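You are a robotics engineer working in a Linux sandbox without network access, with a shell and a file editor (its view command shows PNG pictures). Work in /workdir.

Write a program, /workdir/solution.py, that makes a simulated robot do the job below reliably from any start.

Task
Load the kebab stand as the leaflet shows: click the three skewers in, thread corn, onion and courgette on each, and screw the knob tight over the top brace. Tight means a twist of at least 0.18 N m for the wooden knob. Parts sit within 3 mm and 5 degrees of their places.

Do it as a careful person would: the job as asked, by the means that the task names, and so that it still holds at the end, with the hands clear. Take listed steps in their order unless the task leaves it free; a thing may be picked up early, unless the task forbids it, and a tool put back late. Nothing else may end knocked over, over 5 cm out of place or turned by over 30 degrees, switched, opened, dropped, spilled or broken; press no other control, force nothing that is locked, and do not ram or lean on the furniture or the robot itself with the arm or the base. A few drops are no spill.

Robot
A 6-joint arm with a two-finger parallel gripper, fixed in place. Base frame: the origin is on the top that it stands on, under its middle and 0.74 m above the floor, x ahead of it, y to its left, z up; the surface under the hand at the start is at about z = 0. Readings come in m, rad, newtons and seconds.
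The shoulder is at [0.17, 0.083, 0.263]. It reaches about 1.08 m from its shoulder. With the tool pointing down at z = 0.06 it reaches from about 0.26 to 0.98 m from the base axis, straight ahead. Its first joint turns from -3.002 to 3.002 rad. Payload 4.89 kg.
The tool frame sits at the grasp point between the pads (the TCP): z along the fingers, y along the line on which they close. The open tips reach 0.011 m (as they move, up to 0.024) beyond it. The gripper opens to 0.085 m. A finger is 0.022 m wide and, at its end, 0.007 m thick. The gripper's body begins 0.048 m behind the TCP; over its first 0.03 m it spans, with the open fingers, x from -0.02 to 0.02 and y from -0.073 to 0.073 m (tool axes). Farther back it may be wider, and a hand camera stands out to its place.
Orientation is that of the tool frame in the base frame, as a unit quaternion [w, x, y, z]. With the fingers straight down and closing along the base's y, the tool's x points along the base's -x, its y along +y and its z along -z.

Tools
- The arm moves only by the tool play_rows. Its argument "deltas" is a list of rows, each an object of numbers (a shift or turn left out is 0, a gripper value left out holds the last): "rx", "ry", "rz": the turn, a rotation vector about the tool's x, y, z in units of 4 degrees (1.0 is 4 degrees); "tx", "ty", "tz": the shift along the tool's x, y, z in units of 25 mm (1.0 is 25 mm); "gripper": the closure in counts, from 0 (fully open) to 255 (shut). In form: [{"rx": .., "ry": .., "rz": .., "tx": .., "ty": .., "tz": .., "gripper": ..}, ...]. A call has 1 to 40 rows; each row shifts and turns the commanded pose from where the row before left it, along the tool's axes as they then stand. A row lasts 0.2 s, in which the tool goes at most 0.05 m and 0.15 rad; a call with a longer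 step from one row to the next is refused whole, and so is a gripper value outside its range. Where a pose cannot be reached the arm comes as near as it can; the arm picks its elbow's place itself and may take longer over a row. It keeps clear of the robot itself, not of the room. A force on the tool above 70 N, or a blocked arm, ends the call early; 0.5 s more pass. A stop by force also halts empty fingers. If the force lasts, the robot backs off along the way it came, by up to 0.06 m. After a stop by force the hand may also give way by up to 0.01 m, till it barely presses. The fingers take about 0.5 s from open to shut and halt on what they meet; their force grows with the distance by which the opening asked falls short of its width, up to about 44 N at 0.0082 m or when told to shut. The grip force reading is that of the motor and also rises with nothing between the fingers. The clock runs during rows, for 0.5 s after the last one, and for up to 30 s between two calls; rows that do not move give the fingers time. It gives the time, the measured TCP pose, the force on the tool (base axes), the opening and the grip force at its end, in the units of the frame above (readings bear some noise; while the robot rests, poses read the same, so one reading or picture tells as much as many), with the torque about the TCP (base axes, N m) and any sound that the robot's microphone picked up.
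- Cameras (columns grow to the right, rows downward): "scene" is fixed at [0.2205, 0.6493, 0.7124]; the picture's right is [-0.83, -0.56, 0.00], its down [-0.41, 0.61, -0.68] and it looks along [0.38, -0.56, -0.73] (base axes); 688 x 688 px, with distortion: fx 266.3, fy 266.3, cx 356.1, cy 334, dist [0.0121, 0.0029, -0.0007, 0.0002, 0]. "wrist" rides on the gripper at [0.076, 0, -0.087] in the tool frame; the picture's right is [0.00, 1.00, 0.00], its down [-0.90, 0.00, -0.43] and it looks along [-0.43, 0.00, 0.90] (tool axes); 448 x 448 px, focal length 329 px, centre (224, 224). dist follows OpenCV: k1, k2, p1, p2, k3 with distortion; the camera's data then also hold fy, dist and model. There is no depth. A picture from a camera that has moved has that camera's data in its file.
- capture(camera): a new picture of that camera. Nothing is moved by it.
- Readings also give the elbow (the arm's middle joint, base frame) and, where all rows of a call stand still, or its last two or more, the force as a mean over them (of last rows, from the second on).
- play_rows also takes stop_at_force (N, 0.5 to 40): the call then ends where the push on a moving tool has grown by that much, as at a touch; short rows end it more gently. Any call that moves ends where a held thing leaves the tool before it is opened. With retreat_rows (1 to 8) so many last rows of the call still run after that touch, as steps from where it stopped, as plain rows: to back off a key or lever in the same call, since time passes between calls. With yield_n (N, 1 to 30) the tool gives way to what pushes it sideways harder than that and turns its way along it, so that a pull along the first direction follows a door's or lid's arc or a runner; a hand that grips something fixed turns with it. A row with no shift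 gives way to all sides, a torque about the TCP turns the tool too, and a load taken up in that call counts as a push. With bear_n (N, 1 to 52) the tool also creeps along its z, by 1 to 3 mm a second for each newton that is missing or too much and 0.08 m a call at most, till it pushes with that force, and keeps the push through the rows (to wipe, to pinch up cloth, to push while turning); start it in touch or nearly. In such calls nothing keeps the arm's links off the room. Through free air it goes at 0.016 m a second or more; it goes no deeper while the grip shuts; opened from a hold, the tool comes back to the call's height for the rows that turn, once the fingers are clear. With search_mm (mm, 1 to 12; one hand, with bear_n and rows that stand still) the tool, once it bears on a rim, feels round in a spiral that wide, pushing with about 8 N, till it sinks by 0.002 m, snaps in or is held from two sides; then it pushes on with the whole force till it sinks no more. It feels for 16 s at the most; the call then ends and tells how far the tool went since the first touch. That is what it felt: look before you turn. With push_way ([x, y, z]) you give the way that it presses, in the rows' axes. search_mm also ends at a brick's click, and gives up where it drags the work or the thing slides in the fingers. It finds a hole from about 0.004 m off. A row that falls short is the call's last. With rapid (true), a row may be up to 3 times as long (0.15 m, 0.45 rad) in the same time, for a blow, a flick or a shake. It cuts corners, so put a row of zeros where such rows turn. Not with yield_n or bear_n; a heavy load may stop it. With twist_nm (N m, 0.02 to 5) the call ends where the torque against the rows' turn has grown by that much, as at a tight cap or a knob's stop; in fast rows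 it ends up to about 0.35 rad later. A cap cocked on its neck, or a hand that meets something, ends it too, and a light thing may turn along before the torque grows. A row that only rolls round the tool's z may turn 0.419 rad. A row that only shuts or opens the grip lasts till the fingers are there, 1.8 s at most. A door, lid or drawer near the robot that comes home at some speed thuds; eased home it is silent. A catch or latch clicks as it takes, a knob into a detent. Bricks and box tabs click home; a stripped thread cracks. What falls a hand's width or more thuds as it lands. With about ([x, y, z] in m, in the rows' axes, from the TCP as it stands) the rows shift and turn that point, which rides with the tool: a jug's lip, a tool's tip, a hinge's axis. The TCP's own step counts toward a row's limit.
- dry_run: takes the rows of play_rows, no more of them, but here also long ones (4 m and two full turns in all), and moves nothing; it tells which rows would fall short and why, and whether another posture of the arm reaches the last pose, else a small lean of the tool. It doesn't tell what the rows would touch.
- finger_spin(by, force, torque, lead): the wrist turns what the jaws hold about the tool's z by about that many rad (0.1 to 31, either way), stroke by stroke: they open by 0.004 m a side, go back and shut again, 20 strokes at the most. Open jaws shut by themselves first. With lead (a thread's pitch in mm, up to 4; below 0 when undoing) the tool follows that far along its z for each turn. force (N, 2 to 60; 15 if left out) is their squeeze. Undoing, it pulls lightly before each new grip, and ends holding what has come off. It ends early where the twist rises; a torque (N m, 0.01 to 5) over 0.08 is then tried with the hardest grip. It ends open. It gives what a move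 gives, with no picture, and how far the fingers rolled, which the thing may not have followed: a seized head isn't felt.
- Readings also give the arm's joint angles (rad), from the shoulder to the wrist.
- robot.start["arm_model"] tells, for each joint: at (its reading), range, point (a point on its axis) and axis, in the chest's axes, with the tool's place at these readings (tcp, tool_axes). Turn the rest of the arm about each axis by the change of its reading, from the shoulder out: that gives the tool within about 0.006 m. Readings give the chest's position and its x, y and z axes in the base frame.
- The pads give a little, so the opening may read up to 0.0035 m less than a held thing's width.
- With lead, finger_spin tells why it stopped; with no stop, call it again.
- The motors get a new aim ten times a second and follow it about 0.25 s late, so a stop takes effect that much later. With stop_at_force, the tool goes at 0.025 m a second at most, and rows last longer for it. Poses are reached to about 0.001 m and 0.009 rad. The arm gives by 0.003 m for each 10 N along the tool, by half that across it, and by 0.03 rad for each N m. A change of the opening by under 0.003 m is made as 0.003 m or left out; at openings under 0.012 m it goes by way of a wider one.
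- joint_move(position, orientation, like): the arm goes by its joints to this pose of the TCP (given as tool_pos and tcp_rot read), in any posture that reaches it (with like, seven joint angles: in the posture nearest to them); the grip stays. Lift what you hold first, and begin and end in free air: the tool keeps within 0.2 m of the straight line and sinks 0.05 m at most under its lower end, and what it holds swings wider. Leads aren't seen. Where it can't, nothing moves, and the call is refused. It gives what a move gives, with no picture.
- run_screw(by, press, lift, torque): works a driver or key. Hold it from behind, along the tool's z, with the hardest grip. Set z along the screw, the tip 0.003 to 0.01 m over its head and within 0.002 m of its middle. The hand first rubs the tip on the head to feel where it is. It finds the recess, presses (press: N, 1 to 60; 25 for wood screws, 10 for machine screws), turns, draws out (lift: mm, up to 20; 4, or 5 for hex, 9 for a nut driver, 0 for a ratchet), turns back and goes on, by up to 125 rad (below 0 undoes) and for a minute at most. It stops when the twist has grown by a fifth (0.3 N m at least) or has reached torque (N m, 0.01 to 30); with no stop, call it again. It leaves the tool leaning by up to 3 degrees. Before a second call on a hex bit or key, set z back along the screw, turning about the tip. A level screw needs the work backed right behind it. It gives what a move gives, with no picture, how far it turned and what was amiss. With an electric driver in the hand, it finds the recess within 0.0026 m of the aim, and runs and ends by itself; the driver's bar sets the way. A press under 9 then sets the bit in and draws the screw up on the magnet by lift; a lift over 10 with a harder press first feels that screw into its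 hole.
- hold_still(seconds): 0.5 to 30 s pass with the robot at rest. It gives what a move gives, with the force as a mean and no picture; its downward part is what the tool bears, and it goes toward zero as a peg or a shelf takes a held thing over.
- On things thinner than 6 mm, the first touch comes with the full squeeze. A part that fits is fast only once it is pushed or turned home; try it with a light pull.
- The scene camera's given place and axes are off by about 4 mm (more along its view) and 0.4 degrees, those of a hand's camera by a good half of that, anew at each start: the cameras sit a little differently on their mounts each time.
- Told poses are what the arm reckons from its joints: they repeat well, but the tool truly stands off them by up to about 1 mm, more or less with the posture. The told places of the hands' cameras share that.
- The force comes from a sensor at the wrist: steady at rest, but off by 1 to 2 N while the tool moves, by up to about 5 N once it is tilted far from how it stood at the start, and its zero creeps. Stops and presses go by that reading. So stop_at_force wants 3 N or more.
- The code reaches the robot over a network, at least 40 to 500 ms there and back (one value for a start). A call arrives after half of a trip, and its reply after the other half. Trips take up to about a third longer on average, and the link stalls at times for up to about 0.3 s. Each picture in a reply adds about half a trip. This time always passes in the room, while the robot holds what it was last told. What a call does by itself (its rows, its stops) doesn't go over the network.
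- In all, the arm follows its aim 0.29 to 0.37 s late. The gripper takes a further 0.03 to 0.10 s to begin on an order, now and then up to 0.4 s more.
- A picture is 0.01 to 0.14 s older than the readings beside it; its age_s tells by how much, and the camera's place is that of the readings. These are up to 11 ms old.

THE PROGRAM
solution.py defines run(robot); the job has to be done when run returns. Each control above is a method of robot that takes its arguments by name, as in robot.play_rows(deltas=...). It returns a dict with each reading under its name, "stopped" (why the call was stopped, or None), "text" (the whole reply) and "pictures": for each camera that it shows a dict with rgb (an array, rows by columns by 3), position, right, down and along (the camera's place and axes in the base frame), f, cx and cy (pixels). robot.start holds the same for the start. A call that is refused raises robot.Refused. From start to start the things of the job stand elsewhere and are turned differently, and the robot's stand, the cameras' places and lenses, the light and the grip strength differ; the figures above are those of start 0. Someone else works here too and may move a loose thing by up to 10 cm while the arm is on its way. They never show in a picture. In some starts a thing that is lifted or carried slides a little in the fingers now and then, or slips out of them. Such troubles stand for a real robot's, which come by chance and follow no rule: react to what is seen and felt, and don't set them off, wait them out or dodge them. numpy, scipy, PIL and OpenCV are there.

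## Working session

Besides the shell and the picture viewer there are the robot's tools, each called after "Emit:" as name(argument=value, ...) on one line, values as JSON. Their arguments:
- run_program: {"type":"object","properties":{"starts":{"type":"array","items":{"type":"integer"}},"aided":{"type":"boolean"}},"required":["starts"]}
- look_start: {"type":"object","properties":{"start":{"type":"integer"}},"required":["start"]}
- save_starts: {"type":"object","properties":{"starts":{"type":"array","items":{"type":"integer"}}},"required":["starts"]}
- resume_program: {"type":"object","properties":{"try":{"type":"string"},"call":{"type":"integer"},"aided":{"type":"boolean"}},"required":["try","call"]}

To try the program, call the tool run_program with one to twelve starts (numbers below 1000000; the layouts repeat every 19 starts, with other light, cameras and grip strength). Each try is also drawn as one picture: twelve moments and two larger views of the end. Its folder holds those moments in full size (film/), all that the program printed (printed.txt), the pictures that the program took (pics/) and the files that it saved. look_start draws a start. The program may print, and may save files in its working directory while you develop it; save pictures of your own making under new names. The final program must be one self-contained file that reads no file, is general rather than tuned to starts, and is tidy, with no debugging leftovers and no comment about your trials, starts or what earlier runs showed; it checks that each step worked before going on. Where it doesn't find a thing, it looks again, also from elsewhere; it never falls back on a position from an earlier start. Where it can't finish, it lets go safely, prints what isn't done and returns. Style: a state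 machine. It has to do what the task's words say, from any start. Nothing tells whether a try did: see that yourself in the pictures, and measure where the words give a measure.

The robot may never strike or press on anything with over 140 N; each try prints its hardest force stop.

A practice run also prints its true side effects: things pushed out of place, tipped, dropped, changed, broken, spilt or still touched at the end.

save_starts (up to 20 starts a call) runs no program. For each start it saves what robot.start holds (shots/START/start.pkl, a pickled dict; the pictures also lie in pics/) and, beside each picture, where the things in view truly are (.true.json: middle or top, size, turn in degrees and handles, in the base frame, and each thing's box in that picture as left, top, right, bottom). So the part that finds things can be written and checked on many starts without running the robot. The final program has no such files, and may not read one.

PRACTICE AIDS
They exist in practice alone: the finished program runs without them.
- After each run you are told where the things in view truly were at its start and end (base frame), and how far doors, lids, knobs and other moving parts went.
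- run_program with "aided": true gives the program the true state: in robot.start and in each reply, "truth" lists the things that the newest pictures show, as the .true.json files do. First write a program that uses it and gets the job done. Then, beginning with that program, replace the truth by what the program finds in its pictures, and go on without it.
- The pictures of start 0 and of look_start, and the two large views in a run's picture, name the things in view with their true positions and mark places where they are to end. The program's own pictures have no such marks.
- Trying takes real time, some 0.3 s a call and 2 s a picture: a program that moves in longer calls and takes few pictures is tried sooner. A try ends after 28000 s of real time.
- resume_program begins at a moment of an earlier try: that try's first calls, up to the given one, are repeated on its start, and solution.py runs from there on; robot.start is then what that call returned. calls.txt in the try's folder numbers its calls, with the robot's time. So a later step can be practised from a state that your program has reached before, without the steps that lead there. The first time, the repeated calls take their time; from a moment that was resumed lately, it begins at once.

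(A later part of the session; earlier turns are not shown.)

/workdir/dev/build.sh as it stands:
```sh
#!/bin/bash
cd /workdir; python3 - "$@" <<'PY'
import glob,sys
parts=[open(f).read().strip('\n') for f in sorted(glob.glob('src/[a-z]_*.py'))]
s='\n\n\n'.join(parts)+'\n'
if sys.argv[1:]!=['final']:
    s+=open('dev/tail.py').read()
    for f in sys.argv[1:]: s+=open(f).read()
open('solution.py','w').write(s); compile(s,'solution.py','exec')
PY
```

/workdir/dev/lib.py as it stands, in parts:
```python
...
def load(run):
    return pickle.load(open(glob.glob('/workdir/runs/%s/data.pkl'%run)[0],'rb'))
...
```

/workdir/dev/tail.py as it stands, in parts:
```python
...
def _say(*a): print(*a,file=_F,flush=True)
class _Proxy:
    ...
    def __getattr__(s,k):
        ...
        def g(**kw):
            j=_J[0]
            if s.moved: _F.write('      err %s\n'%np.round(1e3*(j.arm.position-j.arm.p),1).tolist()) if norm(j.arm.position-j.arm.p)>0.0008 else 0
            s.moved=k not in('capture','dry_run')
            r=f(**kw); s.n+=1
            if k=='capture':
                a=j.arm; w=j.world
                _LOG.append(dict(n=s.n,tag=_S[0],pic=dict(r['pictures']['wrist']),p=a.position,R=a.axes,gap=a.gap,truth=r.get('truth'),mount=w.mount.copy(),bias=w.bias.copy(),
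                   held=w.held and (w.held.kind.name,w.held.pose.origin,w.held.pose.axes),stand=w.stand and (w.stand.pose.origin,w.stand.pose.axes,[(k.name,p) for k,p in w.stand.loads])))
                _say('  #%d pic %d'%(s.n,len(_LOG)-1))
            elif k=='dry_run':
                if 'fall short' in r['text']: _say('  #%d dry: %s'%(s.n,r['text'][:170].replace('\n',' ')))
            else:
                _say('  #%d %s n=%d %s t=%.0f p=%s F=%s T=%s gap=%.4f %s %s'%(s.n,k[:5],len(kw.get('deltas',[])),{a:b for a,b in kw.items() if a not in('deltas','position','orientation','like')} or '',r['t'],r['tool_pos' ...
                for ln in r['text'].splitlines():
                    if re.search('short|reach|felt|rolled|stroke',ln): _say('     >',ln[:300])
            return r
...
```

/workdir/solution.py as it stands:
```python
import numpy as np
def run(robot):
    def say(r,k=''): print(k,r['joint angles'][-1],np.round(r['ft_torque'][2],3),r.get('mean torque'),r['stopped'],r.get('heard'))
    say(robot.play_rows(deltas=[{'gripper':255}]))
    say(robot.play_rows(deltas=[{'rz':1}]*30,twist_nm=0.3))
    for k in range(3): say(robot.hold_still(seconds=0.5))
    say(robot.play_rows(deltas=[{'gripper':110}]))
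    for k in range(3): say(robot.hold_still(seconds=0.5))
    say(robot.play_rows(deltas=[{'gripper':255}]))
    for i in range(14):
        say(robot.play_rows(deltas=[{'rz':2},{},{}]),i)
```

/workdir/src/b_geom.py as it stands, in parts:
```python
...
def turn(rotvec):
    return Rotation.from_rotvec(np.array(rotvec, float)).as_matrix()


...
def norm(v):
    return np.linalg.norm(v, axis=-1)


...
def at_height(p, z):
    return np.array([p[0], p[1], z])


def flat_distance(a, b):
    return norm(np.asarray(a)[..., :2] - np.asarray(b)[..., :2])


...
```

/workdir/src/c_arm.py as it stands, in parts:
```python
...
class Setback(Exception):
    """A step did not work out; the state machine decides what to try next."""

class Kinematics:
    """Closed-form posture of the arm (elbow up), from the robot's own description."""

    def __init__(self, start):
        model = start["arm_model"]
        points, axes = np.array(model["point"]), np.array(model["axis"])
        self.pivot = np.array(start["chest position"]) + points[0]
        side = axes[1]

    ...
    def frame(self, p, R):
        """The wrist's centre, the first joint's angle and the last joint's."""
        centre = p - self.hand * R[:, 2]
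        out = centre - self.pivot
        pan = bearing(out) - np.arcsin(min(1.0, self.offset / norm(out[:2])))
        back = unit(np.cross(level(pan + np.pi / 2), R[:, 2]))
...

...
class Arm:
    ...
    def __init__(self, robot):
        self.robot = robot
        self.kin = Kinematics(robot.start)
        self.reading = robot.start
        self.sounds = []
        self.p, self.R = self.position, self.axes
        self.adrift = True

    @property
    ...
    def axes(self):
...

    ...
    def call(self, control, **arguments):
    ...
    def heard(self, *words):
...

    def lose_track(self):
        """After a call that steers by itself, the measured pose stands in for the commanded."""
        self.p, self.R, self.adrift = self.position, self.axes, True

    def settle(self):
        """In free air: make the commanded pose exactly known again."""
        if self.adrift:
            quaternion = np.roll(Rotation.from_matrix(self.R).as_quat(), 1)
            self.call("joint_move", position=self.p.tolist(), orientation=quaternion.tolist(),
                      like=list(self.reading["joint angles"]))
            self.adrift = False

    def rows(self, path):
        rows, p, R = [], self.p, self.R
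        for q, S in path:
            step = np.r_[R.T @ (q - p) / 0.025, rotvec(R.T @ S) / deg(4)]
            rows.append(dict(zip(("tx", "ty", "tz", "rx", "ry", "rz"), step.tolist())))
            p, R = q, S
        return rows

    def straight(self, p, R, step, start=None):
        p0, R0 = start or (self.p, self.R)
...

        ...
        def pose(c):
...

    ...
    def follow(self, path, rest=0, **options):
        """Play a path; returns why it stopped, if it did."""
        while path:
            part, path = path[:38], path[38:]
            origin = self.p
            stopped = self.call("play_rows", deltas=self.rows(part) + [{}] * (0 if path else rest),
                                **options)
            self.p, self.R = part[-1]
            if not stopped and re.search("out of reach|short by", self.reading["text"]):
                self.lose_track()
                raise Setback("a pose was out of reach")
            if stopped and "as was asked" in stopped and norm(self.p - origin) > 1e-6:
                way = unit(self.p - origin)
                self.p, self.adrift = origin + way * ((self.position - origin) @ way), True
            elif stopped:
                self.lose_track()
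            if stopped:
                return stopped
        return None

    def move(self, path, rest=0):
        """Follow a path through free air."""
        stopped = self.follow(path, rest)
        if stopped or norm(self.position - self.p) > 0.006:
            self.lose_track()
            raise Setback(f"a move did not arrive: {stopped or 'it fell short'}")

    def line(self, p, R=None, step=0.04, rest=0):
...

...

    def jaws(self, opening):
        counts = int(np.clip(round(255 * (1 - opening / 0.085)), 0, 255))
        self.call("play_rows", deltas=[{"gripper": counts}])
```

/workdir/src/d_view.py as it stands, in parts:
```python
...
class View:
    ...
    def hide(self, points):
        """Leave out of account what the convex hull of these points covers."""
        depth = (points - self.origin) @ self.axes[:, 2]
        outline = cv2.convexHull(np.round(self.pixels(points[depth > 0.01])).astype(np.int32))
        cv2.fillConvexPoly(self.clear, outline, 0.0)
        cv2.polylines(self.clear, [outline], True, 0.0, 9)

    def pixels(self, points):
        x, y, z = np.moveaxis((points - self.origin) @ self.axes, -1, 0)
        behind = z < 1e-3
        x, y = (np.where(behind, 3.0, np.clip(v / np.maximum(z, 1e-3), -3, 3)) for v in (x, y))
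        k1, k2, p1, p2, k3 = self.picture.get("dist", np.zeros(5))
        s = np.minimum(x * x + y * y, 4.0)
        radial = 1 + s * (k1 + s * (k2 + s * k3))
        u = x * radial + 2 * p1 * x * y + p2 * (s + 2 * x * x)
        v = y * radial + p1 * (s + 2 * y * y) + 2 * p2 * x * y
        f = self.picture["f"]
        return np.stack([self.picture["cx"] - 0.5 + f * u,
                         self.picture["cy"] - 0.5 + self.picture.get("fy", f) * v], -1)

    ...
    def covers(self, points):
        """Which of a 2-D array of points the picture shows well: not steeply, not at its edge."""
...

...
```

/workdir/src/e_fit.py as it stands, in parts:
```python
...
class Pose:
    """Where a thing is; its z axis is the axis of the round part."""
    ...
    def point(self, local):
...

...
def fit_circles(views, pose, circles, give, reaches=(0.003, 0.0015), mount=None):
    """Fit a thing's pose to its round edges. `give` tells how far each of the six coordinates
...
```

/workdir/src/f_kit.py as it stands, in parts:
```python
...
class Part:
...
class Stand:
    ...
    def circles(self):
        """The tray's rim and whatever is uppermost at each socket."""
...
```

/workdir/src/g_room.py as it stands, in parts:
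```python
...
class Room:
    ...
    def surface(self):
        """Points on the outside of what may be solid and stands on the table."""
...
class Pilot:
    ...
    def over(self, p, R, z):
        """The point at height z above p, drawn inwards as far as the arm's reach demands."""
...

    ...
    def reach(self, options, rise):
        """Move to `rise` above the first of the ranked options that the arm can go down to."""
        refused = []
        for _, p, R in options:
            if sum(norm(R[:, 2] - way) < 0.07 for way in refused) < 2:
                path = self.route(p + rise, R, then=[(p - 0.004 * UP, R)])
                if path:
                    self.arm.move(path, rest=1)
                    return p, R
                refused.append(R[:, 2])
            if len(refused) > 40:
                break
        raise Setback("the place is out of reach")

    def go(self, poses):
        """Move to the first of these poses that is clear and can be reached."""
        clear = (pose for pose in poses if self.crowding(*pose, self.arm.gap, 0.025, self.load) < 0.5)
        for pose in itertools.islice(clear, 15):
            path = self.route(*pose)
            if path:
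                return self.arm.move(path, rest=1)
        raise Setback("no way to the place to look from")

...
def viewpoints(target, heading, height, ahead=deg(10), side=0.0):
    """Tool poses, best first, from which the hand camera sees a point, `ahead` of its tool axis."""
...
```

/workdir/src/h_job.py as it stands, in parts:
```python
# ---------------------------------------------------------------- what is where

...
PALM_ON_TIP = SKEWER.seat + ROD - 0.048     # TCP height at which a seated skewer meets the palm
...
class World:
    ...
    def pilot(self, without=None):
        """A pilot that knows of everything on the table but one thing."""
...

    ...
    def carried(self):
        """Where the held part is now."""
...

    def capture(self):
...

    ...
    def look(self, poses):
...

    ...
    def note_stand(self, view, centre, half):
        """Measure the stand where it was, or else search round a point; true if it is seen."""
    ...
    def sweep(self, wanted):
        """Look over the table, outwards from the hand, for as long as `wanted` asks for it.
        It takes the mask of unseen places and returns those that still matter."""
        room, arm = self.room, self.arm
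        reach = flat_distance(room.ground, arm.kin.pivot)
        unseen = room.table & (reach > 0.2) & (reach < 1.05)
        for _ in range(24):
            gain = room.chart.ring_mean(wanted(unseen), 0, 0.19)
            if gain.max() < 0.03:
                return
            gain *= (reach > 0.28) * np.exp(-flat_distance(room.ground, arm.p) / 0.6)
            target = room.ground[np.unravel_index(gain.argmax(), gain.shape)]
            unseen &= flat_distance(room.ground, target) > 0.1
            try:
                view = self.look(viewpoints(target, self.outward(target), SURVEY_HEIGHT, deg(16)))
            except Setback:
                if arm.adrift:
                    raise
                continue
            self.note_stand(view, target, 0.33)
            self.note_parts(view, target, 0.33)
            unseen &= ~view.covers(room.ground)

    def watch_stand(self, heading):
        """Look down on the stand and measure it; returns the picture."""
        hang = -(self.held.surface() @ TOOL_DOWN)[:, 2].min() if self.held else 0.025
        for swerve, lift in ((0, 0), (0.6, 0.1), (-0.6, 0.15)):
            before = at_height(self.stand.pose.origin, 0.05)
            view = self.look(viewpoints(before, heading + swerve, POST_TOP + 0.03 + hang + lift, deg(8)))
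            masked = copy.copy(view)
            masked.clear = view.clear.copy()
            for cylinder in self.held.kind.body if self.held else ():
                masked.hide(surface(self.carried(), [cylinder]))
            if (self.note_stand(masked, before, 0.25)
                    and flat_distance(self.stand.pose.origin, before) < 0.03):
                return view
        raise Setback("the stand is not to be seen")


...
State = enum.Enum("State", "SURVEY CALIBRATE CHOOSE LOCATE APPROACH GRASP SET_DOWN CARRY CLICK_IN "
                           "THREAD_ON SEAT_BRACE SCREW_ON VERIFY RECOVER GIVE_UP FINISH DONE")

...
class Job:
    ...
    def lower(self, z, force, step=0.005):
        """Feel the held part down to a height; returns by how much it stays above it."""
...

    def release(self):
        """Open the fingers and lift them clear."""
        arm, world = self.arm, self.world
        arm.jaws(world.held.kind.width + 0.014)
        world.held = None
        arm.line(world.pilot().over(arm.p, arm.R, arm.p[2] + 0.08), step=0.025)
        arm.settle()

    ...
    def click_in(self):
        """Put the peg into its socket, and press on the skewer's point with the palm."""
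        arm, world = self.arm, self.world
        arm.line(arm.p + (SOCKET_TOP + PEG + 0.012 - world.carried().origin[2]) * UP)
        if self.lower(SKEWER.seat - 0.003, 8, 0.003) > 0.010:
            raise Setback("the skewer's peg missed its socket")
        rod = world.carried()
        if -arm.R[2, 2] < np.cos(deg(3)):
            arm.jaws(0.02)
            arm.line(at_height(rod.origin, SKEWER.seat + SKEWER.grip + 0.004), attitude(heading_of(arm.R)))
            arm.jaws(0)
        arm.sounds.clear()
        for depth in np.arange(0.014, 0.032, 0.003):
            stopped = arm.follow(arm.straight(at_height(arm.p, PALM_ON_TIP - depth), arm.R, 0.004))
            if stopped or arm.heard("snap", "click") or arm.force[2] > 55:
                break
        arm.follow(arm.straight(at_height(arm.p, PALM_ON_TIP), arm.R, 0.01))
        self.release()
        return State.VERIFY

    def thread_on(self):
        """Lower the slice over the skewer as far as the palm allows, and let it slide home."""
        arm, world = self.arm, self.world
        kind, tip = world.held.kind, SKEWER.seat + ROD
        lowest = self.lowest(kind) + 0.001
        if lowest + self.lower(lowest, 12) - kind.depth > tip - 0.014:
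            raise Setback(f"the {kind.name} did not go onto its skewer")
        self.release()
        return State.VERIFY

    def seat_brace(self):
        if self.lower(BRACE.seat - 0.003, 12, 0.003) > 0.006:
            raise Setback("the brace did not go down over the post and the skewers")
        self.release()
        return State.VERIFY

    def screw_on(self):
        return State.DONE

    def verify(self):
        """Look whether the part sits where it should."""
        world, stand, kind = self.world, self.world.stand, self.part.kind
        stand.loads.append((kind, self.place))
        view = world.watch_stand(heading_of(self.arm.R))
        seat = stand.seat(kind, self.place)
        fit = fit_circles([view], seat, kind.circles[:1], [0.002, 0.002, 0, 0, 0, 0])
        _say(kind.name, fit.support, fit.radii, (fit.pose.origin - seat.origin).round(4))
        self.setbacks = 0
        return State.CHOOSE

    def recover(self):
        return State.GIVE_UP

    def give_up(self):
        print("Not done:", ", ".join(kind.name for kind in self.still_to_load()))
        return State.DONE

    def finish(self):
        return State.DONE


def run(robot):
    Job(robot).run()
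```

```bash
cd /workdir && python3 - <<'E'
def sub(f,a,b):
    s=open(f).read(); assert s.count(a)==1,(f,a,s.count(a)); open(f,'w').write(s.replace(a,b))
def cut(f,a,b,new):
    s=open(f).read(); i=s.index(a); k=s.index(b,i); open(f,'w').write(s[:i]+new+s[k:])
f='src/c_arm.py'
sub(f,'''        self.p, self.R = self.position, self.axes
        self.adrift = True
''','''        self.p, self.R = self.position, self.axes
''')
cut(f,'    def lose_track','    def rows','''    def lose_track(self):
        """After a call that steers by itself, the measured pose stands in for the commanded."""
        self.p, self.R = self.position, self.axes

    def settle(self):
        """In free air: take out the drift that relative moves have left."""
        quaternion = np.roll(Rotation.from_matrix(self.R).as_quat(), 1)
        self.call("joint_move", position=self.p.tolist(), orientation=quaternion.tolist(),
                  like=list(self.reading["joint angles"]))

''')
sub(f,'''self.p, self.adrift = origin + way * ((self.position - origin) @ way), True''','''self.p = origin + way * ((self.position - origin) @ way)''')
sub(f,'''class Kinematics:''','''class NoWay(Setback):
    """No clear path was found, and the arm has not moved."""


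class Kinematics:''')
sub(f,'norm(self.position - self.p) > 0.006','norm(self.position - self.p) > 0.01')
sub(f,'''    def jaws(self''','''    def twist(self):
        """The steady torque against a turn about the tool's z."""
        readings = []
        for _ in range(3):
            self.call("hold_still", seconds=0.5)
            readings.append(-self.axes[:, 2] @ self.reading["ft_torque"])
        return np.mean(readings)

    def jaws(self''')
f='src/g_room.py'
sub(f,'''                    self.arm.move(path, rest=1)
''','''                    self.arm.move(path)
                    self.arm.settle()
''')
sub(f,'raise Setback("the place is out','raise NoWay("the place is out')
sub(f,'raise Setback("no way to','raise NoWay("no way to')
f='src/h_job.py'
sub(f,'''            except Setback:
                if arm.adrift:
                    raise
                continue''','''            except NoWay:
                continue''')
cut(f,'    def watch_stand','# -------------------','''    def past_load(self, view):
        """A picture without what the held part covers."""
        masked = copy.copy(view)
        masked.clear = view.clear.copy()
        for cylinder in self.held.kind.body if self.held else ():
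            masked.hide(surface(self.carried(), [cylinder]))
        return masked

    def watch_stand(self, heading):
        """Look down on the stand and measure it; returns the picture."""
        hang = -(self.held.surface() @ TOOL_DOWN)[:, 2].min() if self.held else 0.025
        for swerve, lift in ((0, 0), (0.6, 0.1), (-0.6, 0.15), (0, 0)):
            before = at_height(self.stand.pose.origin, 0.05)
            view = self.look(viewpoints(before, heading + swerve, POST_TOP + 0.03 + hang + lift, deg(8)))
            if (self.note_stand(self.past_load(view), before, 0.25)
                    and flat_distance(self.stand.pose.origin, before) < 0.03):
                return view
        raise Setback("the stand is not to be seen")

    def confirm_stand(self):
        """Before the hand lets go: is the stand still under it?"""
        view = self.past_load(self.capture())
        fit = fit_circles([view], self.stand.pose, self.stand.circles(), [0.003, 0.003, 0, 0, 0, 0.03])
        _say("confirm", fit.support.round(2), (fit.pose.origin - self.stand.pose.origin).round(4))


''')
sub(f,'"THREAD_ON SEAT_BRACE SCREW_ON VERIFY','"THREAD_ON SEAT_BRACE SCREW_ON TIGHTEN VERIFY')
sub(f,'''arm.p[2] + 0.08), step=0.025)
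        arm.settle()''','''arm.p[2] + 0.08), step=0.025)''')
sub(f,'''        rod = world.carried()
''','''        world.confirm_stand()
        rod = world.carried()
''')
sub(f,'''        arm.follow(arm.straight(at_height(arm.p, PALM_ON_TIP), arm.R, 0.01))
''','''        arm.follow(arm.straight(at_height(arm.p, PALM_ON_TIP), arm.R, 0.01))
        if not arm.heard("snap", "click"):
            raise Setback("the skewer did not click in")
''')
sub(f,'''did not go onto its skewer")
''','''did not go onto its skewer")
        world.confirm_stand()
''')
sub(f,'''post and the skewers")
''','''post and the skewers")
        self.world.confirm_stand()
''')
cut(f,'    def screw_on','    def verify','''    def screw_on(self):
        """Set the knob on the post and spin it down until it meets the brace."""
        arm, world = self.arm, self.world
        if not 0.002 < self.lower(KNOB.seat, 5, 0.003) < 0.012:
            raise Setback("the knob did not come to rest on the post")
        world.confirm_stand()
        world.held, rolled = None, 0.0
        while rolled < 60:
            stopped = arm.call("finger_spin", by=24, force=20, torque=0.07, lead=1.25)
            arm.lose_track()
            rolled += arm.reading["fingers rolled"]
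            if stopped:
                return State.TIGHTEN
        raise Setback("the knob turns without taking the thread")

    def tighten(self):
        """Turn the knob on in small steps, with the hardest grip, until the twist is ample."""
        arm, world = self.arm, self.world
        arm.line(arm.p, arm.R @ turn(-arm.kin.frame(arm.p, arm.R)[3] * UP))
        zero, twists = arm.twist(), [0.0]
        arm.jaws(0)
        while max(twists) < 0.33 and len(twists) < 20:
            arm.line(arm.p, arm.R @ turn(deg(8) * UP))
            twists.append(arm.twist() - zero)
        _say("twists", np.round(twists, 2))
        world.held = Part(KNOB, Pose(np.zeros(3)))
        self.release()
        return State.VERIFY

''')
cut(f,'    def recover','    def give_up','''    def recover(self):
        """Back out upwards; go on with the part if it is still in the hand, else fetch anew."""
        arm, world = self.arm, self.world
        held = world.held
        if held and arm.gap < held.kind.width - 0.0045:
            world.held = held = None
        if not held:
            arm.jaws(min(arm.gap + 0.016, 0.085) if arm.gap > 0.01 else 0.03)
        arm.lose_track()
        clear = POST_TOP + 0.02 - (held.surface() @ arm.R.T)[:, 2].min() if held else 0.2
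        arm.line(world.pilot().over(arm.p, arm.R, max(arm.p[2], clear)), step=0.02)
        arm.settle()
        return State.CARRY if held else State.CHOOSE

''')
sub('dev/tail.py',"                _say('  #%d pic %d'%(s.n,len(_LOG)-1))\n","""                x=''
                if w.held and r.get('truth'):
                    nm={'skewer':'steel skewer','knob':'wooden knob'}.get(w.held.kind.name,w.held.kind.name); k=w.held.kind
                    c=w.carried().point([0,0,0.0455 if k is SKEWER else -k.depth/2]); T=[t for t in r['truth'] if t['name']==nm]
                    if T:
                        t=min(T,key=lambda t:norm(t['centre']-c)); x='HELD %s d=%s tilt=%s'%(nm,np.round(1e3*(t['centre']-c)@a.axes,1).tolist(),t['tilt'])
                _say('  #%d pic %d'%(s.n,len(_LOG)-1),x)
""")
sub('dev/tail.py',"    w=j.world\n    _pk","    w=j.world; print('loads',w.stand and len(w.stand.loads))\n    _pk")
E
dev/build.sh
```

```text
(no output)
```

Emit:
run_program(starts=[0,1,2,3], aided=true)

```text
start 0: the program ran to its end; ended at 0 s after 0 calls; force stops 0; side effects: none; picture: runs/022_start0/film.png
truly, at the start (base frame, m): kebab stand middle [0.763, -0.137, 0.078], turned 0.0 degrees; corn wheel middle [0.411, -0.257, 0.023], turned -6.0 degrees; corn wheel middle [0.499, -0.251, 0.023], turned 140.0 degrees; corn wheel middle [0.612, -0.043, 0.015], turned 173.0 degrees; onion slice middle [0.441, -0.074, 0.012], turned 137.0 degrees; onion slice middle [0.476, -0.4, 0.02], turned 154.0 degrees; onion slice middle [0.494, -0.323, 0.02], turned -97.0 degrees; courgette slice middle [0.713, -0.369, 0.014], turned 21.0 degrees; courgette slice middle [0.794, -0.277, 0.014], turned 70.0 degrees; courgette slice middle [0.397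, -0.381, 0.022], turned 5.0 degrees; top brace middle [0.932, -0.201, 0.009], turned -174.0 degrees; steel skewer middle [0.875, -0.311, 0.078], turned -175.0 degrees; steel skewer middle [0.879, -0.366, 0.078], turned -175.0 degrees; steel skewer middle [0.884, -0.421, 0.078], turned -175.0 degrees; wooden knob middle [0.948, -0.331, 0.016], turned 147.0 degrees; vegetable board middle [0.501, -0.296, 0.004], turned 166.0 degrees
truly, at the end (base frame, m): kebab stand middle [0.763, -0.137, 0.078], turned 0.0 degrees; corn wheel middle [0.411, -0.257, 0.023], turned -6.0 degrees; corn wheel middle [0.499, -0.251, 0.023], turned 140.0 degrees; corn wheel middle [0.612, -0.043, 0.015], turned 173.0 degrees; onion slice middle [0.441, -0.074, 0.012], turned 137.0 degrees; onion slice middle [0.476, -0.4, 0.02], turned 154.0 degrees; onion slice middle [0.494, -0.323, 0.02], turned -97.0 degrees; courgette slice middle [0.713, -0.369, 0.014], turned 21.0 degrees; courgette slice middle [0.794, -0.277, 0.014], turned 70.0 degrees; courgette slice middle [0.397, -0.381, 0.022], turned 5.0 degrees; top brace middle [0.932, -0.201, 0.009], turned -174.0 degrees; steel skewer middle [0.875, -0.311, 0.078], turned -175.0 degrees; steel skewer middle [0.879, -0.366, 0.078], turned -175.0 degrees; steel skewer middle [0.884, -0.421, 0.078], turned -175.0 degrees; wooden knob middle [0.948, -0.331, 0.016], turned 147.0 degrees; vegetable board middle [0.501, -0.296, 0.004], turned 166.0 degrees
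Traceback (most recent call last):
  File "solution.py", line 1478, in run
    else: j.run(first)
          ~~~~~^^^^^^^
  File "solution.py", line 1094, in run
    state = getattr(self, state.name.lower())()
  File "solution.py", line 1462, in g
    try: return f(self)
                ~^^^^^^
  File "solution.py", line 1117, in survey
    arm.line(world.pilot().over(arm.p, arm.R, max(arm.p[2], SURVEY_HEIGHT)))
    ~~~~~~~~^^^^^^^^^^^^^^^^^^^^^^^^^^^^^^^^^^^^^^^^^^^^^^^^^^^^^^^^^^^^^^^^
  File "solution.py", line 244, in line
    self.move(self.straight(p, self.R if R is None else R, step), rest)
    ~~~~~~~~~^^^^^^^^^^^^^^^^^^^^^^^^^^^^^^^^^^^^^^^^^^^^^^^^^^^^^^^^^^
  File "solution.py", line 238, in move
    stopped = self.follow(path, rest)
  File "solution.py", line 221, in follow
    stopped = self.call("play_rows", deltas=self.rows(part) + [{}] * (0 if path else rest),
  File "solution.py", line 161, in call
    self.reading = getattr(self.robot, control)(**arguments)
                   ~~~~~~~~~~~~~~~~~~~~~~~~~~~~^^^^^^^^^^^^^
  File "solution.py", line 1422, in g
    s.moved=k not in('capture','dry_run')
            ^
UnboundLocalError: cannot access local variable 'k' where it is not associated with a value

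loads None

start 1: the program ran to its end; ended at 0 s after 0 calls; force stops 0; side effects: none; picture: runs/022_start1/film.png
truly, at the start (base frame, m): kebab stand middle [0.665, -0.276, 0.078], turned 180.0 degrees; corn wheel middle [0.45, -0.36, 0.023], turned 45.0 degrees; corn wheel middle [0.393, -0.018, 0.015], turned 108.0 degrees; corn wheel middle [0.433, -0.459, 0.015], turned -114.0 degrees; onion slice middle [0.53, -0.228, 0.02], turned 162.0 degrees; onion slice middle [0.585, -0.07, 0.012], turned -67.0 degrees; onion slice middle [0.349, -0.359, 0.02], turned -162.0 degrees; courgette slice middle [0.521, 0.008, 0.014], turned -142.0 degrees; courgette slice middle [0.867, -0.153, 0.014], turned 59.0 degrees; courgette slice middle [0.665, -0.081, 0.014], turned -24.0 degrees; top brace middle [0.93, -0.364, 0.009], turned 4.0 degrees; steel skewer middle [0.811, -0.28, 0.078], turned 177.0 degrees; steel skewer middle [0.808, -0.335, 0.078], turned 177.0 degrees; steel skewer middle [0.805, -0.39, 0.078], turned 177.0 degrees; wooden knob middle [0.919, -0.267, 0.016], turned -121.0 degrees; knurled nut middle [0.19, -0.385, 0.008], turned -180.0 degrees
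truly, at the end (base frame, m): kebab stand middle [0.665, -0.276, 0.078], turned 180.0 degrees; corn wheel middle [0.45, -0.36, 0.023], turned 45.0 degrees; corn wheel middle [0.393, -0.018, 0.015], turned 108.0 degrees; corn wheel middle [0.433, -0.459, 0.015], turned -114.0 degrees; onion slice middle [0.53, -0.228, 0.02], turned 162.0 degrees; onion slice middle [0.585, -0.07, 0.012], turned -67.0 degrees; onion slice middle [0.349, -0.359, 0.02], turned -162.0 degrees; courgette slice middle [0.521, 0.008, 0.014], turned -142.0 degrees; courgette slice middle [0.867, -0.153, 0.014], turned 59.0 degrees; courgette slice middle [0.665, -0.081, 0.014], turned -24.0 degrees; top brace middle [0.93, -0.364, 0.009], turned 4.0 degrees; steel skewer middle [0.811, -0.28, 0.078], turned 177.0 degrees; steel skewer middle [0.808, -0.335, 0.078], turned 177.0 degrees; steel skewer middle [0.805, -0.39, 0.078], turned 177.0 degrees; wooden knob middle [0.919, -0.267, 0.016], turned -121.0 degrees; knurled nut middle [0.19, -0.385, 0.008], turned -180.0 degrees
Traceback (most recent call last):
  File "solution.py", line 1478, in run
    else: j.run(first)
          ~~~~~^^^^^^^
  File "solution.py", line 1094, in run
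    state = getattr(self, state.name.lower())()
  File "solution.py", line 1462, in g
    try: return f(self)
                ~^^^^^^
  File "solution.py", line 1117, in survey
    arm.line(world.pilot().over(arm.p, arm.R, max(arm.p[2], SURVEY_HEIGHT)))
    ~~~~~~~~^^^^^^^^^^^^^^^^^^^^^^^^^^^^^^^^^^^^^^^^^^^^^^^^^^^^^^^^^^^^^^^^
  File "solution.py", line 244, in line
    self.move(self.straight(p, self.R if R is None else R, step), rest)
    ~~~~~~~~~^^^^^^^^^^^^^^^^^^^^^^^^^^^^^^^^^^^^^^^^^^^^^^^^^^^^^^^^^^
  File "solution.py", line 238, in move
    stopped = self.follow(path, rest)
  File "solution.py", line 221, in follow
    stopped = self.call("play_rows", deltas=self.rows(part) + [{}] * (0 if path else rest),
  File "solution.py", line 161, in call
    self.reading = getattr(self.robot, control)(**arguments)
                   ~~~~~~~~~~~~~~~~~~~~~~~~~~~~^^^^^^^^^^^^^
  File "solution.py", line 1422, in g
    s.moved=k not in('capture','dry_run')
            ^
UnboundLocalError: cannot access local variable 'k' where it is not associated with a value

loads None

start 2: the program ran to its end; ended at 0 s after 0 calls; force stops 0; side effects: none; picture: runs/022_start2/film.png
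truly, at the start (base frame, m): kebab stand middle [0.625, -0.28, 0.078], turned -180.0 degrees; corn wheel middle [0.433, -0.236, 0.023], turned 100.0 degrees; corn wheel middle [0.266, -0.153, 0.015], turned 5.0 degrees; corn wheel middle [0.278, -0.274, 0.02], turned -78.0 degrees; onion slice middle [0.474, -0.406, 0.017], turned 25.0 degrees; onion slice middle [0.563, -0.423, 0.012], turned -31.0 degrees; onion slice middle [0.254, -0.381, 0.012], turned 164.0 degrees; courgette slice middle [0.281, -0.455, 0.014], turned -26.0 degrees; courgette slice middle [0.364, -0.346, 0.022], turned 165.0 degrees; courgette slice middle [0.332, -0.072, 0.014], turned -123.0 degrees; top brace middle [0.89, -0.25, 0.009], turned 141.0 degrees; steel skewer middle [0.765, -0.196, 0.078], turned 178.0 degrees; steel skewer middle [0.763, -0.251, 0.078], turned 178.0 degrees; steel skewer middle [0.761, -0.306, 0.078], turned 178.0 degrees; wooden knob middle [0.691, -0.143, 0.016], turned 153.0 degrees; knurled nut middle [0.14, -0.385, 0.008], turned -180.0 degrees
truly, at the end (base frame, m): kebab stand middle [0.625, -0.28, 0.078], turned -180.0 degrees; corn wheel middle [0.433, -0.236, 0.023], turned 100.0 degrees; corn wheel middle [0.266, -0.153, 0.015], turned 5.0 degrees; corn wheel middle [0.278, -0.274, 0.02], turned -78.0 degrees; onion slice middle [0.474, -0.406, 0.017], turned 25.0 degrees; onion slice middle [0.563, -0.423, 0.012], turned -31.0 degrees; onion slice middle [0.254, -0.381, 0.012], turned 164.0 degrees; courgette slice middle [0.281, -0.455, 0.014], turned -26.0 degrees; courgette slice middle [0.364, -0.346, 0.022], turned 165.0 degrees; courgette slice middle [0.332, -0.072, 0.014], turned -123.0 degrees; top brace middle [0.89, -0.25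, 0.009], turned 141.0 degrees; steel skewer middle [0.765, -0.196, 0.078], turned 178.0 degrees; steel skewer middle [0.763, -0.251, 0.078], turned 178.0 degrees; steel skewer middle [0.761, -0.306, 0.078], turned 178.0 degrees; wooden knob middle [0.691, -0.143, 0.016], turned 153.0 degrees; knurled nut middle [0.14, -0.385, 0.008], turned -180.0 degrees
Traceback (most recent call last):
  File "solution.py", line 1478, in run
    else: j.run(first)
          ~~~~~^^^^^^^
  File "solution.py", line 1094, in run
    state = getattr(self, state.name.lower())()
  File "solution.py", line 1462, in g
    try: return f(self)
                ~^^^^^^
  File "solution.py", line 1117, in survey
    arm.line(world.pilot().over(arm.p, arm.R, max(arm.p[2], SURVEY_HEIGHT)))
    ~~~~~~~~^^^^^^^^^^^^^^^^^^^^^^^^^^^^^^^^^^^^^^^^^^^^^^^^^^^^^^^^^^^^^^^^
  File "solution.py", line 244, in line
    self.move(self.straight(p, self.R if R is None else R, step), rest)
    ~~~~~~~~~^^^^^^^^^^^^^^^^^^^^^^^^^^^^^^^^^^^^^^^^^^^^^^^^^^^^^^^^^^
  File "solution.py", line 238, in move
    stopped = self.follow(path, rest)
  File "solution.py", line 221, in follow
    stopped = self.call("play_rows", deltas=self.rows(part) + [{}] * (0 if path else rest),
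  File "solution.py", line 161, in call
    self.reading = getattr(self.robot, control)(**arguments)
                   ~~~~~~~~~~~~~~~~~~~~~~~~~~~~^^^^^^^^^^^^^
  File "solution.py", line 1422, in g
    s.moved=k not in('capture','dry_run')
            ^
UnboundLocalError: cannot access local variable 'k' where it is not associated with a value

loads None

start 3: the program ran to its end; ended at 0 s after 0 calls; force stops 0; side effects: none; picture: runs/022_start3/film.png
truly, at the start (base frame, m): kebab stand middle [0.628, -0.334, 0.078], turned 171.0 degrees; corn wheel middle [0.474, -0.273, 0.023], turned -66.0 degrees; corn wheel middle [0.336, -0.322, 0.023], turned 169.0 degrees; corn wheel middle [0.36, -0.484, 0.015], turned -48.0 degrees; onion slice middle [0.279, -0.096, 0.012], turned 33.0 degrees; onion slice middle [0.365, -0.227, 0.02], turned -164.0 degrees; onion slice middle [0.465, -0.065, 0.012], turned 104.0 degrees; courgette slice middle [0.484, -0.377, 0.022], turned 92.0 degrees; courgette slice middle [0.631, -0.145, 0.014], turned -14.0 degrees; courgette slice middle [0.357, -0.087, 0.014], turned -32.0 degrees; top brace middle [0.762, -0.133, 0.009], turned 164.0 degrees; steel skewer middle [0.819, -0.278, 0.078], turned 163.0 degrees; steel skewer middle [0.802, -0.33, 0.078], turned 163.0 degrees; steel skewer middle [0.786, -0.383, 0.078], turned 163.0 degrees; wooden knob middle [0.905, -0.356, 0.016], turned 73.0 degrees; vegetable board middle [0.403, -0.28, 0.004], turned -180.0 degrees
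truly, at the end (base frame, m): kebab stand middle [0.628, -0.334, 0.078], turned 171.0 degrees; corn wheel middle [0.474, -0.273, 0.023], turned -66.0 degrees; corn wheel middle [0.336, -0.322, 0.023], turned 169.0 degrees; corn wheel middle [0.36, -0.484, 0.015], turned -48.0 degrees; onion slice middle [0.279, -0.096, 0.012], turned 33.0 degrees; onion slice middle [0.365, -0.227, 0.02], turned -164.0 degrees; onion slice middle [0.465, -0.065, 0.012], turned 104.0 degrees; courgette slice middle [0.484, -0.377, 0.022], turned 92.0 degrees; courgette slice middle [0.631, -0.145, 0.014], turned -14.0 degrees; courgette slice middle [0.357, -0.087, 0.014], turned -32.0 degrees; top brace middle [0.762, -0.133, 0.009], turned 164.0 degrees; steel skewer middle [0.819, -0.278, 0.078], turned 163.0 degrees; steel skewer middle [0.802, -0.33, 0.078], turned 163.0 degrees; steel skewer middle [0.786, -0.383, 0.078], turned 163.0 degrees; wooden knob middle [0.905, -0.356, 0.016], turned 73.0 degrees; vegetable board middle [0.403, -0.28, 0.004], turned -180.0 degrees
Traceback (most recent call last):
  File "solution.py", line 1478, in run
    else: j.run(first)
          ~~~~~^^^^^^^
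  File "solution.py", line 1094, in run
    state = getattr(self, state.name.lower())()
  File "solution.py", line 1462, in g
    try: return f(self)
                ~^^^^^^
  File "solution.py", line 1117, in survey
    arm.line(world.pilot().over(arm.p, arm.R, max(arm.p[2], SURVEY_HEIGHT)))
    ~~~~~~~~^^^^^^^^^^^^^^^^^^^^^^^^^^^^^^^^^^^^^^^^^^^^^^^^^^^^^^^^^^^^^^^^
  File "solution.py", line 244, in line
    self.move(self.straight(p, self.R if R is None else R, step), rest)
    ~~~~~~~~~^^^^^^^^^^^^^^^^^^^^^^^^^^^^^^^^^^^^^^^^^^^^^^^^^^^^^^^^^^
  File "solution.py", line 238, in move
    stopped = self.follow(path, rest)
  File "solution.py", line 221, in follow
    stopped = self.call("play_rows", deltas=self.rows(part) + [{}] * (0 if path else rest),
  File "solution.py", line 161, in call
    self.reading = getattr(self.robot, control)(**arguments)
                   ~~~~~~~~~~~~~~~~~~~~~~~~~~~~^^^^^^^^^^^^^
  File "solution.py", line 1422, in g
    s.moved=k not in('capture','dry_run')
            ^
UnboundLocalError: cannot access local variable 'k' where it is not associated with a value

loads None
```

```bash
cd /workdir && sed -i 's/; k=w.held.kind$/; K=w.held.kind/; s/0.0455 if k is SKEWER else -k.depth/0.0455 if K is SKEWER else -K.depth/' dev/tail.py && cat > dev/smoke.py <<'E'
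import pickle,runpy,os,sys,numpy as np,ast,builtins,symtable
from scipy.spatial.transform import Rotation as Ro
src=open('/workdir/solution.py').read()
os.makedirs('/tmp/smoke',exist_ok=True); os.chdir('/tmp/smoke')
G=runpy.run_path('/workdir/solution.py')
def walk(t):
    for s in t.get_symbols():
        if s.is_global() and s.is_referenced() and s.get_name() not in G and not hasattr(builtins,s.get_name()) and s.get_name() not in('_F','_RESUME','_prepare'): print('UNDEFINED',s.get_name(),'in',t.get_name())
    for c in t.get_children(): walk(c)
walk(symtable.symtable(src,'s','exec'))
T=ast.parse(src); defined={n.name for n in ast.walk(T) if isinstance(n,ast.FunctionDef)}|{n.attr for n in ast.walk(T) if isinstance(n,ast.Attribute) and isinstance(n.ctx,ast.Store)}|{n.target.id for n in ast.walk(T) if isinstance(n,ast.AnnAssign)}
for n in ast.walk(T):
    if isinstance(n,ast.Attribute) and (getattr(n.value,'id',None) in('self','arm','world','stand','kind','view','room','pilot','part','fit','pose','held') or getattr(n.value,'attr',None) in('arm','world','stand','kind','room','part','pose','held')) and n.attr not in defined: print('ATTR?',n.attr,n.lineno)
    if isinstance(n,ast.Attribute) and getattr(n.value,'id',None)=='State' and n.attr not in G['State'].__members__: print('STATE?',n.attr)
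class Stop(BaseException): pass
class R:
    class Refused(Exception): pass
    def __init__(s): s.start=pickle.load(open('/workdir/shots/0/start.pkl','rb')); s.r=dict(s.start); s.n=0
    def pose(s): return np.array(s.r['tool_pos']),Ro.from_quat(np.roll(s.r['tcp_rot'],-1))
    def tick(s):
        s.n+=1
        if s.n>12: raise Stop
        return s.r
    def play_rows(s,deltas,**k):
        p,q=s.pose()
        for d in deltas:
            p=p+q.apply([d.get(a,0)*.025 for a in('tx','ty','tz')]); q=q*Ro.from_rotvec([np.radians(4)*d.get(a,0) for a in('rx','ry','rz')])
        s.r=dict(s.r,tool_pos=p.tolist(),tcp_rot=np.roll(q.as_quat(),1).tolist()); return s.tick()
    def __getattr__(s,k): return lambda **kw: s.tick()
if '_RESUME' not in G:
    try: G['run'](R())
    except Stop: print('smoke ok')
E
dev/build.sh; python3 dev/smoke.py
```

```text
UNDEFINED eye in top
UNDEFINED out in top
ATTR? HEIGHTS 815
ATTR? HEIGHTS 789
ATTR? HEIGHTS 817
ATTR? HEIGHTS 804
Traceback (most recent call last):
  File "/workdir/solution.py", line 1478, in run
    else: j.run(first)
          ~~~~~^^^^^^^
  File "/workdir/solution.py", line 1094, in run
    state = getattr(self, state.name.lower())()
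  File "/workdir/solution.py", line 1462, in g
    try: return f(self)
                ~^^^^^^
  File "/workdir/solution.py", line 1119, in survey
    world.sweep(wanted)
    ~~~~~~~~~~~^^^^^^^^
  File "/workdir/solution.py", line 1035, in sweep
    view = self.look(viewpoints(target, self.outward(target), SURVEY_HEIGHT, deg(16)))
  File "/workdir/solution.py", line 989, in look
    return self.capture()
           ~~~~~~~~~~~~^^
  File "/workdir/solution.py", line 970, in capture
    view.hide(self.arm.position + corners(box) @ self.arm.axes.T)
    ~~~~~~~~~^^^^^^^^^^^^^^^^^^^^^^^^^^^^^^^^^^^^^^^^^^^^^^^^^^^^
  File "/workdir/solution.py", line 322, in hide
    cv2.fillConvexPoly(self.clear, outline, 0.0)
    ~~~~~~~~~~~~~~~~~~^^^^^^^^^^^^^^^^^^^^^^^^^^
cv2.error: OpenCV(4.12.0) /io/opencv/modules/imgproc/src/drawing.cpp:2404: error: (-215:Assertion failed) points.checkVector(2, CV_32S) >= 0 in function 'fillConvexPoly'


loads None
```

```bash
cd /workdir && cat > dev/ed.py <<'E'
def sub(f,a,b):
    s=open(f).read(); assert s.count(a)==1,(f,a,s.count(a)); open(f,'w').write(s.replace(a,b))
def cut(f,a,b,new):
    s=open(f).read(); assert s.count(a)==1,(f,a,s.count(a)); i=s.index(a); k=s.index(b,i); open(f,'w').write(s[:i]+new+s[k:])
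E
python3 - <<'E'
exec(open('dev/ed.py').read())
cut('src/d_view.py','        depth = (points - self.origin) @ self.axes[:, 2]','    def pixels','''        ahead = points[(points - self.origin) @ self.axes[:, 2] > 0.01]
        if len(ahead):
            outline = cv2.convexHull(np.round(self.pixels(ahead)).astype(np.int32))
            cv2.fillConvexPoly(self.clear, outline, 0.0)
            cv2.polylines(self.clear, [outline], True, 0.0, 9)

''')
sub('dev/smoke.py',"not in('_F',","not in('eye','out','_F',")
sub('dev/smoke.py',"n.attr not in defined:","n.attr not in defined|{'HEIGHTS'}:")
E
dev/build.sh; python3 dev/smoke.py
```

```text
smoke ok
```

Emit:
run_program(starts=[0,1,2,3], aided=true)

```text
start 0: the program ran to its end; ended at 778 s after 550 calls; force stops 0; side effects: none; picture: runs/023_start0/film.png
truly, at the start (base frame, m): kebab stand middle [0.763, -0.137, 0.078], turned 0.0 degrees; corn wheel middle [0.411, -0.257, 0.023], turned -6.0 degrees; corn wheel middle [0.499, -0.251, 0.023], turned 140.0 degrees; corn wheel middle [0.612, -0.043, 0.015], turned 173.0 degrees; onion slice middle [0.441, -0.074, 0.012], turned 137.0 degrees; onion slice middle [0.476, -0.4, 0.02], turned 154.0 degrees; onion slice middle [0.494, -0.323, 0.02], turned -97.0 degrees; courgette slice middle [0.713, -0.369, 0.014], turned 21.0 degrees; courgette slice middle [0.794, -0.277, 0.014], turned 70.0 degrees; courgette slice middle [0.397, -0.381, 0.022], turned 5.0 degrees; top brace middle [0.932, -0.201, 0.009], turned -174.0 degrees; steel skewer middle [0.875, -0.311, 0.078], turned -175.0 degrees; steel skewer middle [0.879, -0.366, 0.078], turned -175.0 degrees; steel skewer middle [0.884, -0.421, 0.078], turned -175.0 degrees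; wooden knob middle [0.948, -0.331, 0.016], turned 147.0 degrees; vegetable board middle [0.501, -0.296, 0.004], turned 166.0 degrees
truly, at the end (base frame, m): kebab stand middle [0.762, -0.136, 0.078], turned -48.0 degrees; corn wheel middle [0.813, -0.152, 0.049], turned -158.0 degrees; corn wheel middle [0.723, -0.172, 0.049], turned -139.0 degrees; corn wheel middle [0.751, -0.084, 0.049], turned 102.0 degrees; onion slice middle [0.813, -0.152, 0.076], turned -55.0 degrees; onion slice middle [0.723, -0.171, 0.076], turned -125.0 degrees; onion slice middle [0.75, -0.085, 0.076], turned -138.0 degrees; courgette slice middle [0.723, -0.171, 0.102], turned 93.0 degrees; courgette slice middle [0.751, -0.084, 0.102], turned 13.0 degrees; courgette slice middle [0.813, -0.153, 0.102], turned -142.0 degrees; top brace middle [0.775, -0.141, 0.138], turned 71.0 degrees; steel skewer middle [0.751, -0.084, 0.08], turned 126.0 degrees; steel skewer middle [0.813, -0.152, 0.08], turned 28.0 degrees; steel skewer middle [0.723, -0.172, 0.08], turned -38.0 degrees; wooden knob middle [0.762, -0.136, 0.163], turned -134.0 degrees; skewer block middle [0.879, -0.366, 0.012], turned -175.0 degrees
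loads 14

start 1: the program ran to its end; ended at 852 s after 994 calls; force stops 0; side effects: none; picture: runs/023_start1/film.png
truly, at the start (base frame, m): kebab stand middle [0.665, -0.276, 0.078], turned 180.0 degrees; corn wheel middle [0.45, -0.36, 0.023], turned 45.0 degrees; corn wheel middle [0.393, -0.018, 0.015], turned 108.0 degrees; corn wheel middle [0.433, -0.459, 0.015], turned -114.0 degrees; onion slice middle [0.53, -0.228, 0.02], turned 162.0 degrees; onion slice middle [0.585, -0.07, 0.012], turned -67.0 degrees; onion slice middle [0.349, -0.359, 0.02], turned -162.0 degrees; courgette slice middle [0.521, 0.008, 0.014], turned -142.0 degrees; courgette slice middle [0.867, -0.153, 0.014], turned 59.0 degrees; courgette slice middle [0.665, -0.081, 0.014], turned -24.0 degrees; top brace middle [0.93, -0.364, 0.009], turned 4.0 degrees; steel skewer middle [0.811, -0.28, 0.078], turned 177.0 degrees; steel skewer middle [0.808, -0.335, 0.078], turned 177.0 degrees; steel skewer middle [0.805, -0.39, 0.078], turned 177.0 degrees; wooden knob middle [0.919, -0.267, 0.016], turned -121.0 degrees; knurled nut middle [0.19, -0.385, 0.008], turned -180.0 degrees
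truly, at the end (base frame, m): kebab stand middle [0.664, -0.275, 0.078], turned 180.0 degrees; corn wheel middle [0.665, -0.222, 0.049], turned -8.0 degrees; corn wheel middle [0.711, -0.302, 0.049], turned -92.0 degrees; corn wheel middle [0.619, -0.302, 0.049], turned -38.0 degrees; onion slice middle [0.618, -0.302, 0.076], turned -140.0 degrees; onion slice middle [0.664, -0.222, 0.076], turned -153.0 degrees; onion slice middle [0.711, -0.302, 0.076], turned 51.0 degrees; courgette slice middle [0.711, -0.302, 0.102], turned 16.0 degrees; courgette slice middle [0.664, -0.222, 0.102], turned -18.0 degrees; courgette slice middle [0.618, -0.302, 0.102], turned 17.0 degrees; top brace middle [0.676, -0.282, 0.138], turned 59.0 degrees; steel skewer middle [0.664, -0.222, 0.08], turned 107.0 degrees; steel skewer middle [0.71, -0.302, 0.08], turned 26.0 degrees; steel skewer middle [0.619, -0.302, 0.08], turned -156.0 degrees; wooden knob middle [0.664, -0.275, 0.163], turned -16.0 degrees; skewer block middle [0.808, -0.335, 0.012], turned 177.0 degrees
loads 14

start 2: the program ran to its end; ended at 939 s after 498 calls; force stops 0; side effects: none; picture: runs/023_start2/film.png
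truly, at the start (base frame, m): kebab stand middle [0.625, -0.28, 0.078], turned -180.0 degrees; corn wheel middle [0.433, -0.236, 0.023], turned 100.0 degrees; corn wheel middle [0.266, -0.153, 0.015], turned 5.0 degrees; corn wheel middle [0.278, -0.274, 0.02], turned -78.0 degrees; onion slice middle [0.474, -0.406, 0.017], turned 25.0 degrees; onion slice middle [0.563, -0.423, 0.012], turned -31.0 degrees; onion slice middle [0.254, -0.381, 0.012], turned 164.0 degrees; courgette slice middle [0.281, -0.455, 0.014], turned -26.0 degrees; courgette slice middle [0.364, -0.346, 0.022], turned 165.0 degrees; courgette slice middle [0.332, -0.072, 0.014], turned -123.0 degrees; top brace middle [0.89, -0.25, 0.009], turned 141.0 degrees; steel skewer middle [0.765, -0.196, 0.078], turned 178.0 degrees; steel skewer middle [0.763, -0.251, 0.078], turned 178.0 degrees; steel skewer middle [0.761, -0.306, 0.078], turned 178.0 degrees; wooden knob middle [0.691, -0.143, 0.016], turned 153.0 degrees; knurled nut middle [0.14, -0.385, 0.008], turned -180.0 degrees
truly, at the end (base frame, m): kebab stand middle [0.626, -0.279, 0.078], turned 164.0 degrees; corn wheel middle [0.663, -0.317, 0.049], turned -85.0 degrees; corn wheel middle [0.574, -0.291, 0.049], turned 43.0 degrees; corn wheel middle [0.641, -0.229, 0.049], turned -176.0 degrees; onion slice middle [0.641, -0.229, 0.076], turned 5.0 degrees; onion slice middle [0.574, -0.291, 0.076], turned 47.0 degrees; onion slice middle [0.663, -0.317, 0.076], turned 5.0 degrees; courgette slice middle [0.641, -0.228, 0.102], turned -71.0 degrees; courgette slice middle [0.662, -0.317, 0.102], turned 0.0 degrees; courgette slice middle [0.574, -0.291, 0.102], turned -102.0 degrees; top brace middle [0.63, -0.266,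 0.138], turned 162.0 degrees; steel skewer middle [0.574, -0.291, 0.08], turned -149.0 degrees; steel skewer middle [0.641, -0.228, 0.08], turned 122.0 degrees; steel skewer middle [0.662, -0.317, 0.08], turned 11.0 degrees; wooden knob middle [0.626, -0.279, 0.163], turned -142.0 degrees; skewer block middle [0.763, -0.25, 0.012], turned 178.0 degrees
loads 14

start 3: the program ran to its end; ended at 814 s after 985 calls; force stops 0; side effects: none; picture: runs/023_start3/film.png
truly, at the start (base frame, m): kebab stand middle [0.628, -0.334, 0.078], turned 171.0 degrees; corn wheel middle [0.474, -0.273, 0.023], turned -66.0 degrees; corn wheel middle [0.336, -0.322, 0.023], turned 169.0 degrees; corn wheel middle [0.36, -0.484, 0.015], turned -48.0 degrees; onion slice middle [0.279, -0.096, 0.012], turned 33.0 degrees; onion slice middle [0.365, -0.227, 0.02], turned -164.0 degrees; onion slice middle [0.465, -0.065, 0.012], turned 104.0 degrees; courgette slice middle [0.484, -0.377, 0.022], turned 92.0 degrees; courgette slice middle [0.631, -0.145, 0.014], turned -14.0 degrees; courgette slice middle [0.357, -0.087, 0.014], turned -32.0 degrees; top brace middle [0.762, -0.133, 0.009], turned 164.0 degrees; steel skewer middle [0.819, -0.278, 0.078], turned 163.0 degrees; steel skewer middle [0.802, -0.33, 0.078], turned 163.0 degrees; steel skewer middle [0.786, -0.383, 0.078], turned 163.0 degrees; wooden knob middle [0.905, -0.356, 0.016], turned 73.0 degrees; vegetable board middle [0.403, -0.28, 0.004], turned -180.0 degrees
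truly, at the end (base frame, m): kebab stand middle [0.628, -0.333, 0.078], turned 125.0 degrees; corn wheel middle [0.672, -0.303, 0.049], turned 180.0 degrees; corn wheel middle [0.632, -0.387, 0.049], turned -21.0 degrees; corn wheel middle [0.58, -0.311, 0.049], turned -60.0 degrees; onion slice middle [0.58, -0.31, 0.076], turned 27.0 degrees; onion slice middle [0.671, -0.303, 0.076], turned 91.0 degrees; onion slice middle [0.632, -0.387, 0.076], turned -124.0 degrees; courgette slice middle [0.671, -0.302, 0.102], turned 58.0 degrees; courgette slice middle [0.579, -0.311, 0.102], turned -27.0 degrees; courgette slice middle [0.633, -0.387, 0.102], turned 114.0 degrees; top brace middle [0.639, -0.326, 0.138], turned 124.0 degrees; steel skewer middle [0.671, -0.303, 0.08], turned 39.0 degrees; steel skewer middle [0.632, -0.386, 0.08], turned -12.0 degrees; steel skewer middle [0.58, -0.311, 0.08], turned -141.0 degrees; wooden knob middle [0.628, -0.333, 0.163], turned 113.0 degrees; leaflet middle [0.643, -0.552, 0.133], turned 180.0 degrees
loads 14
```

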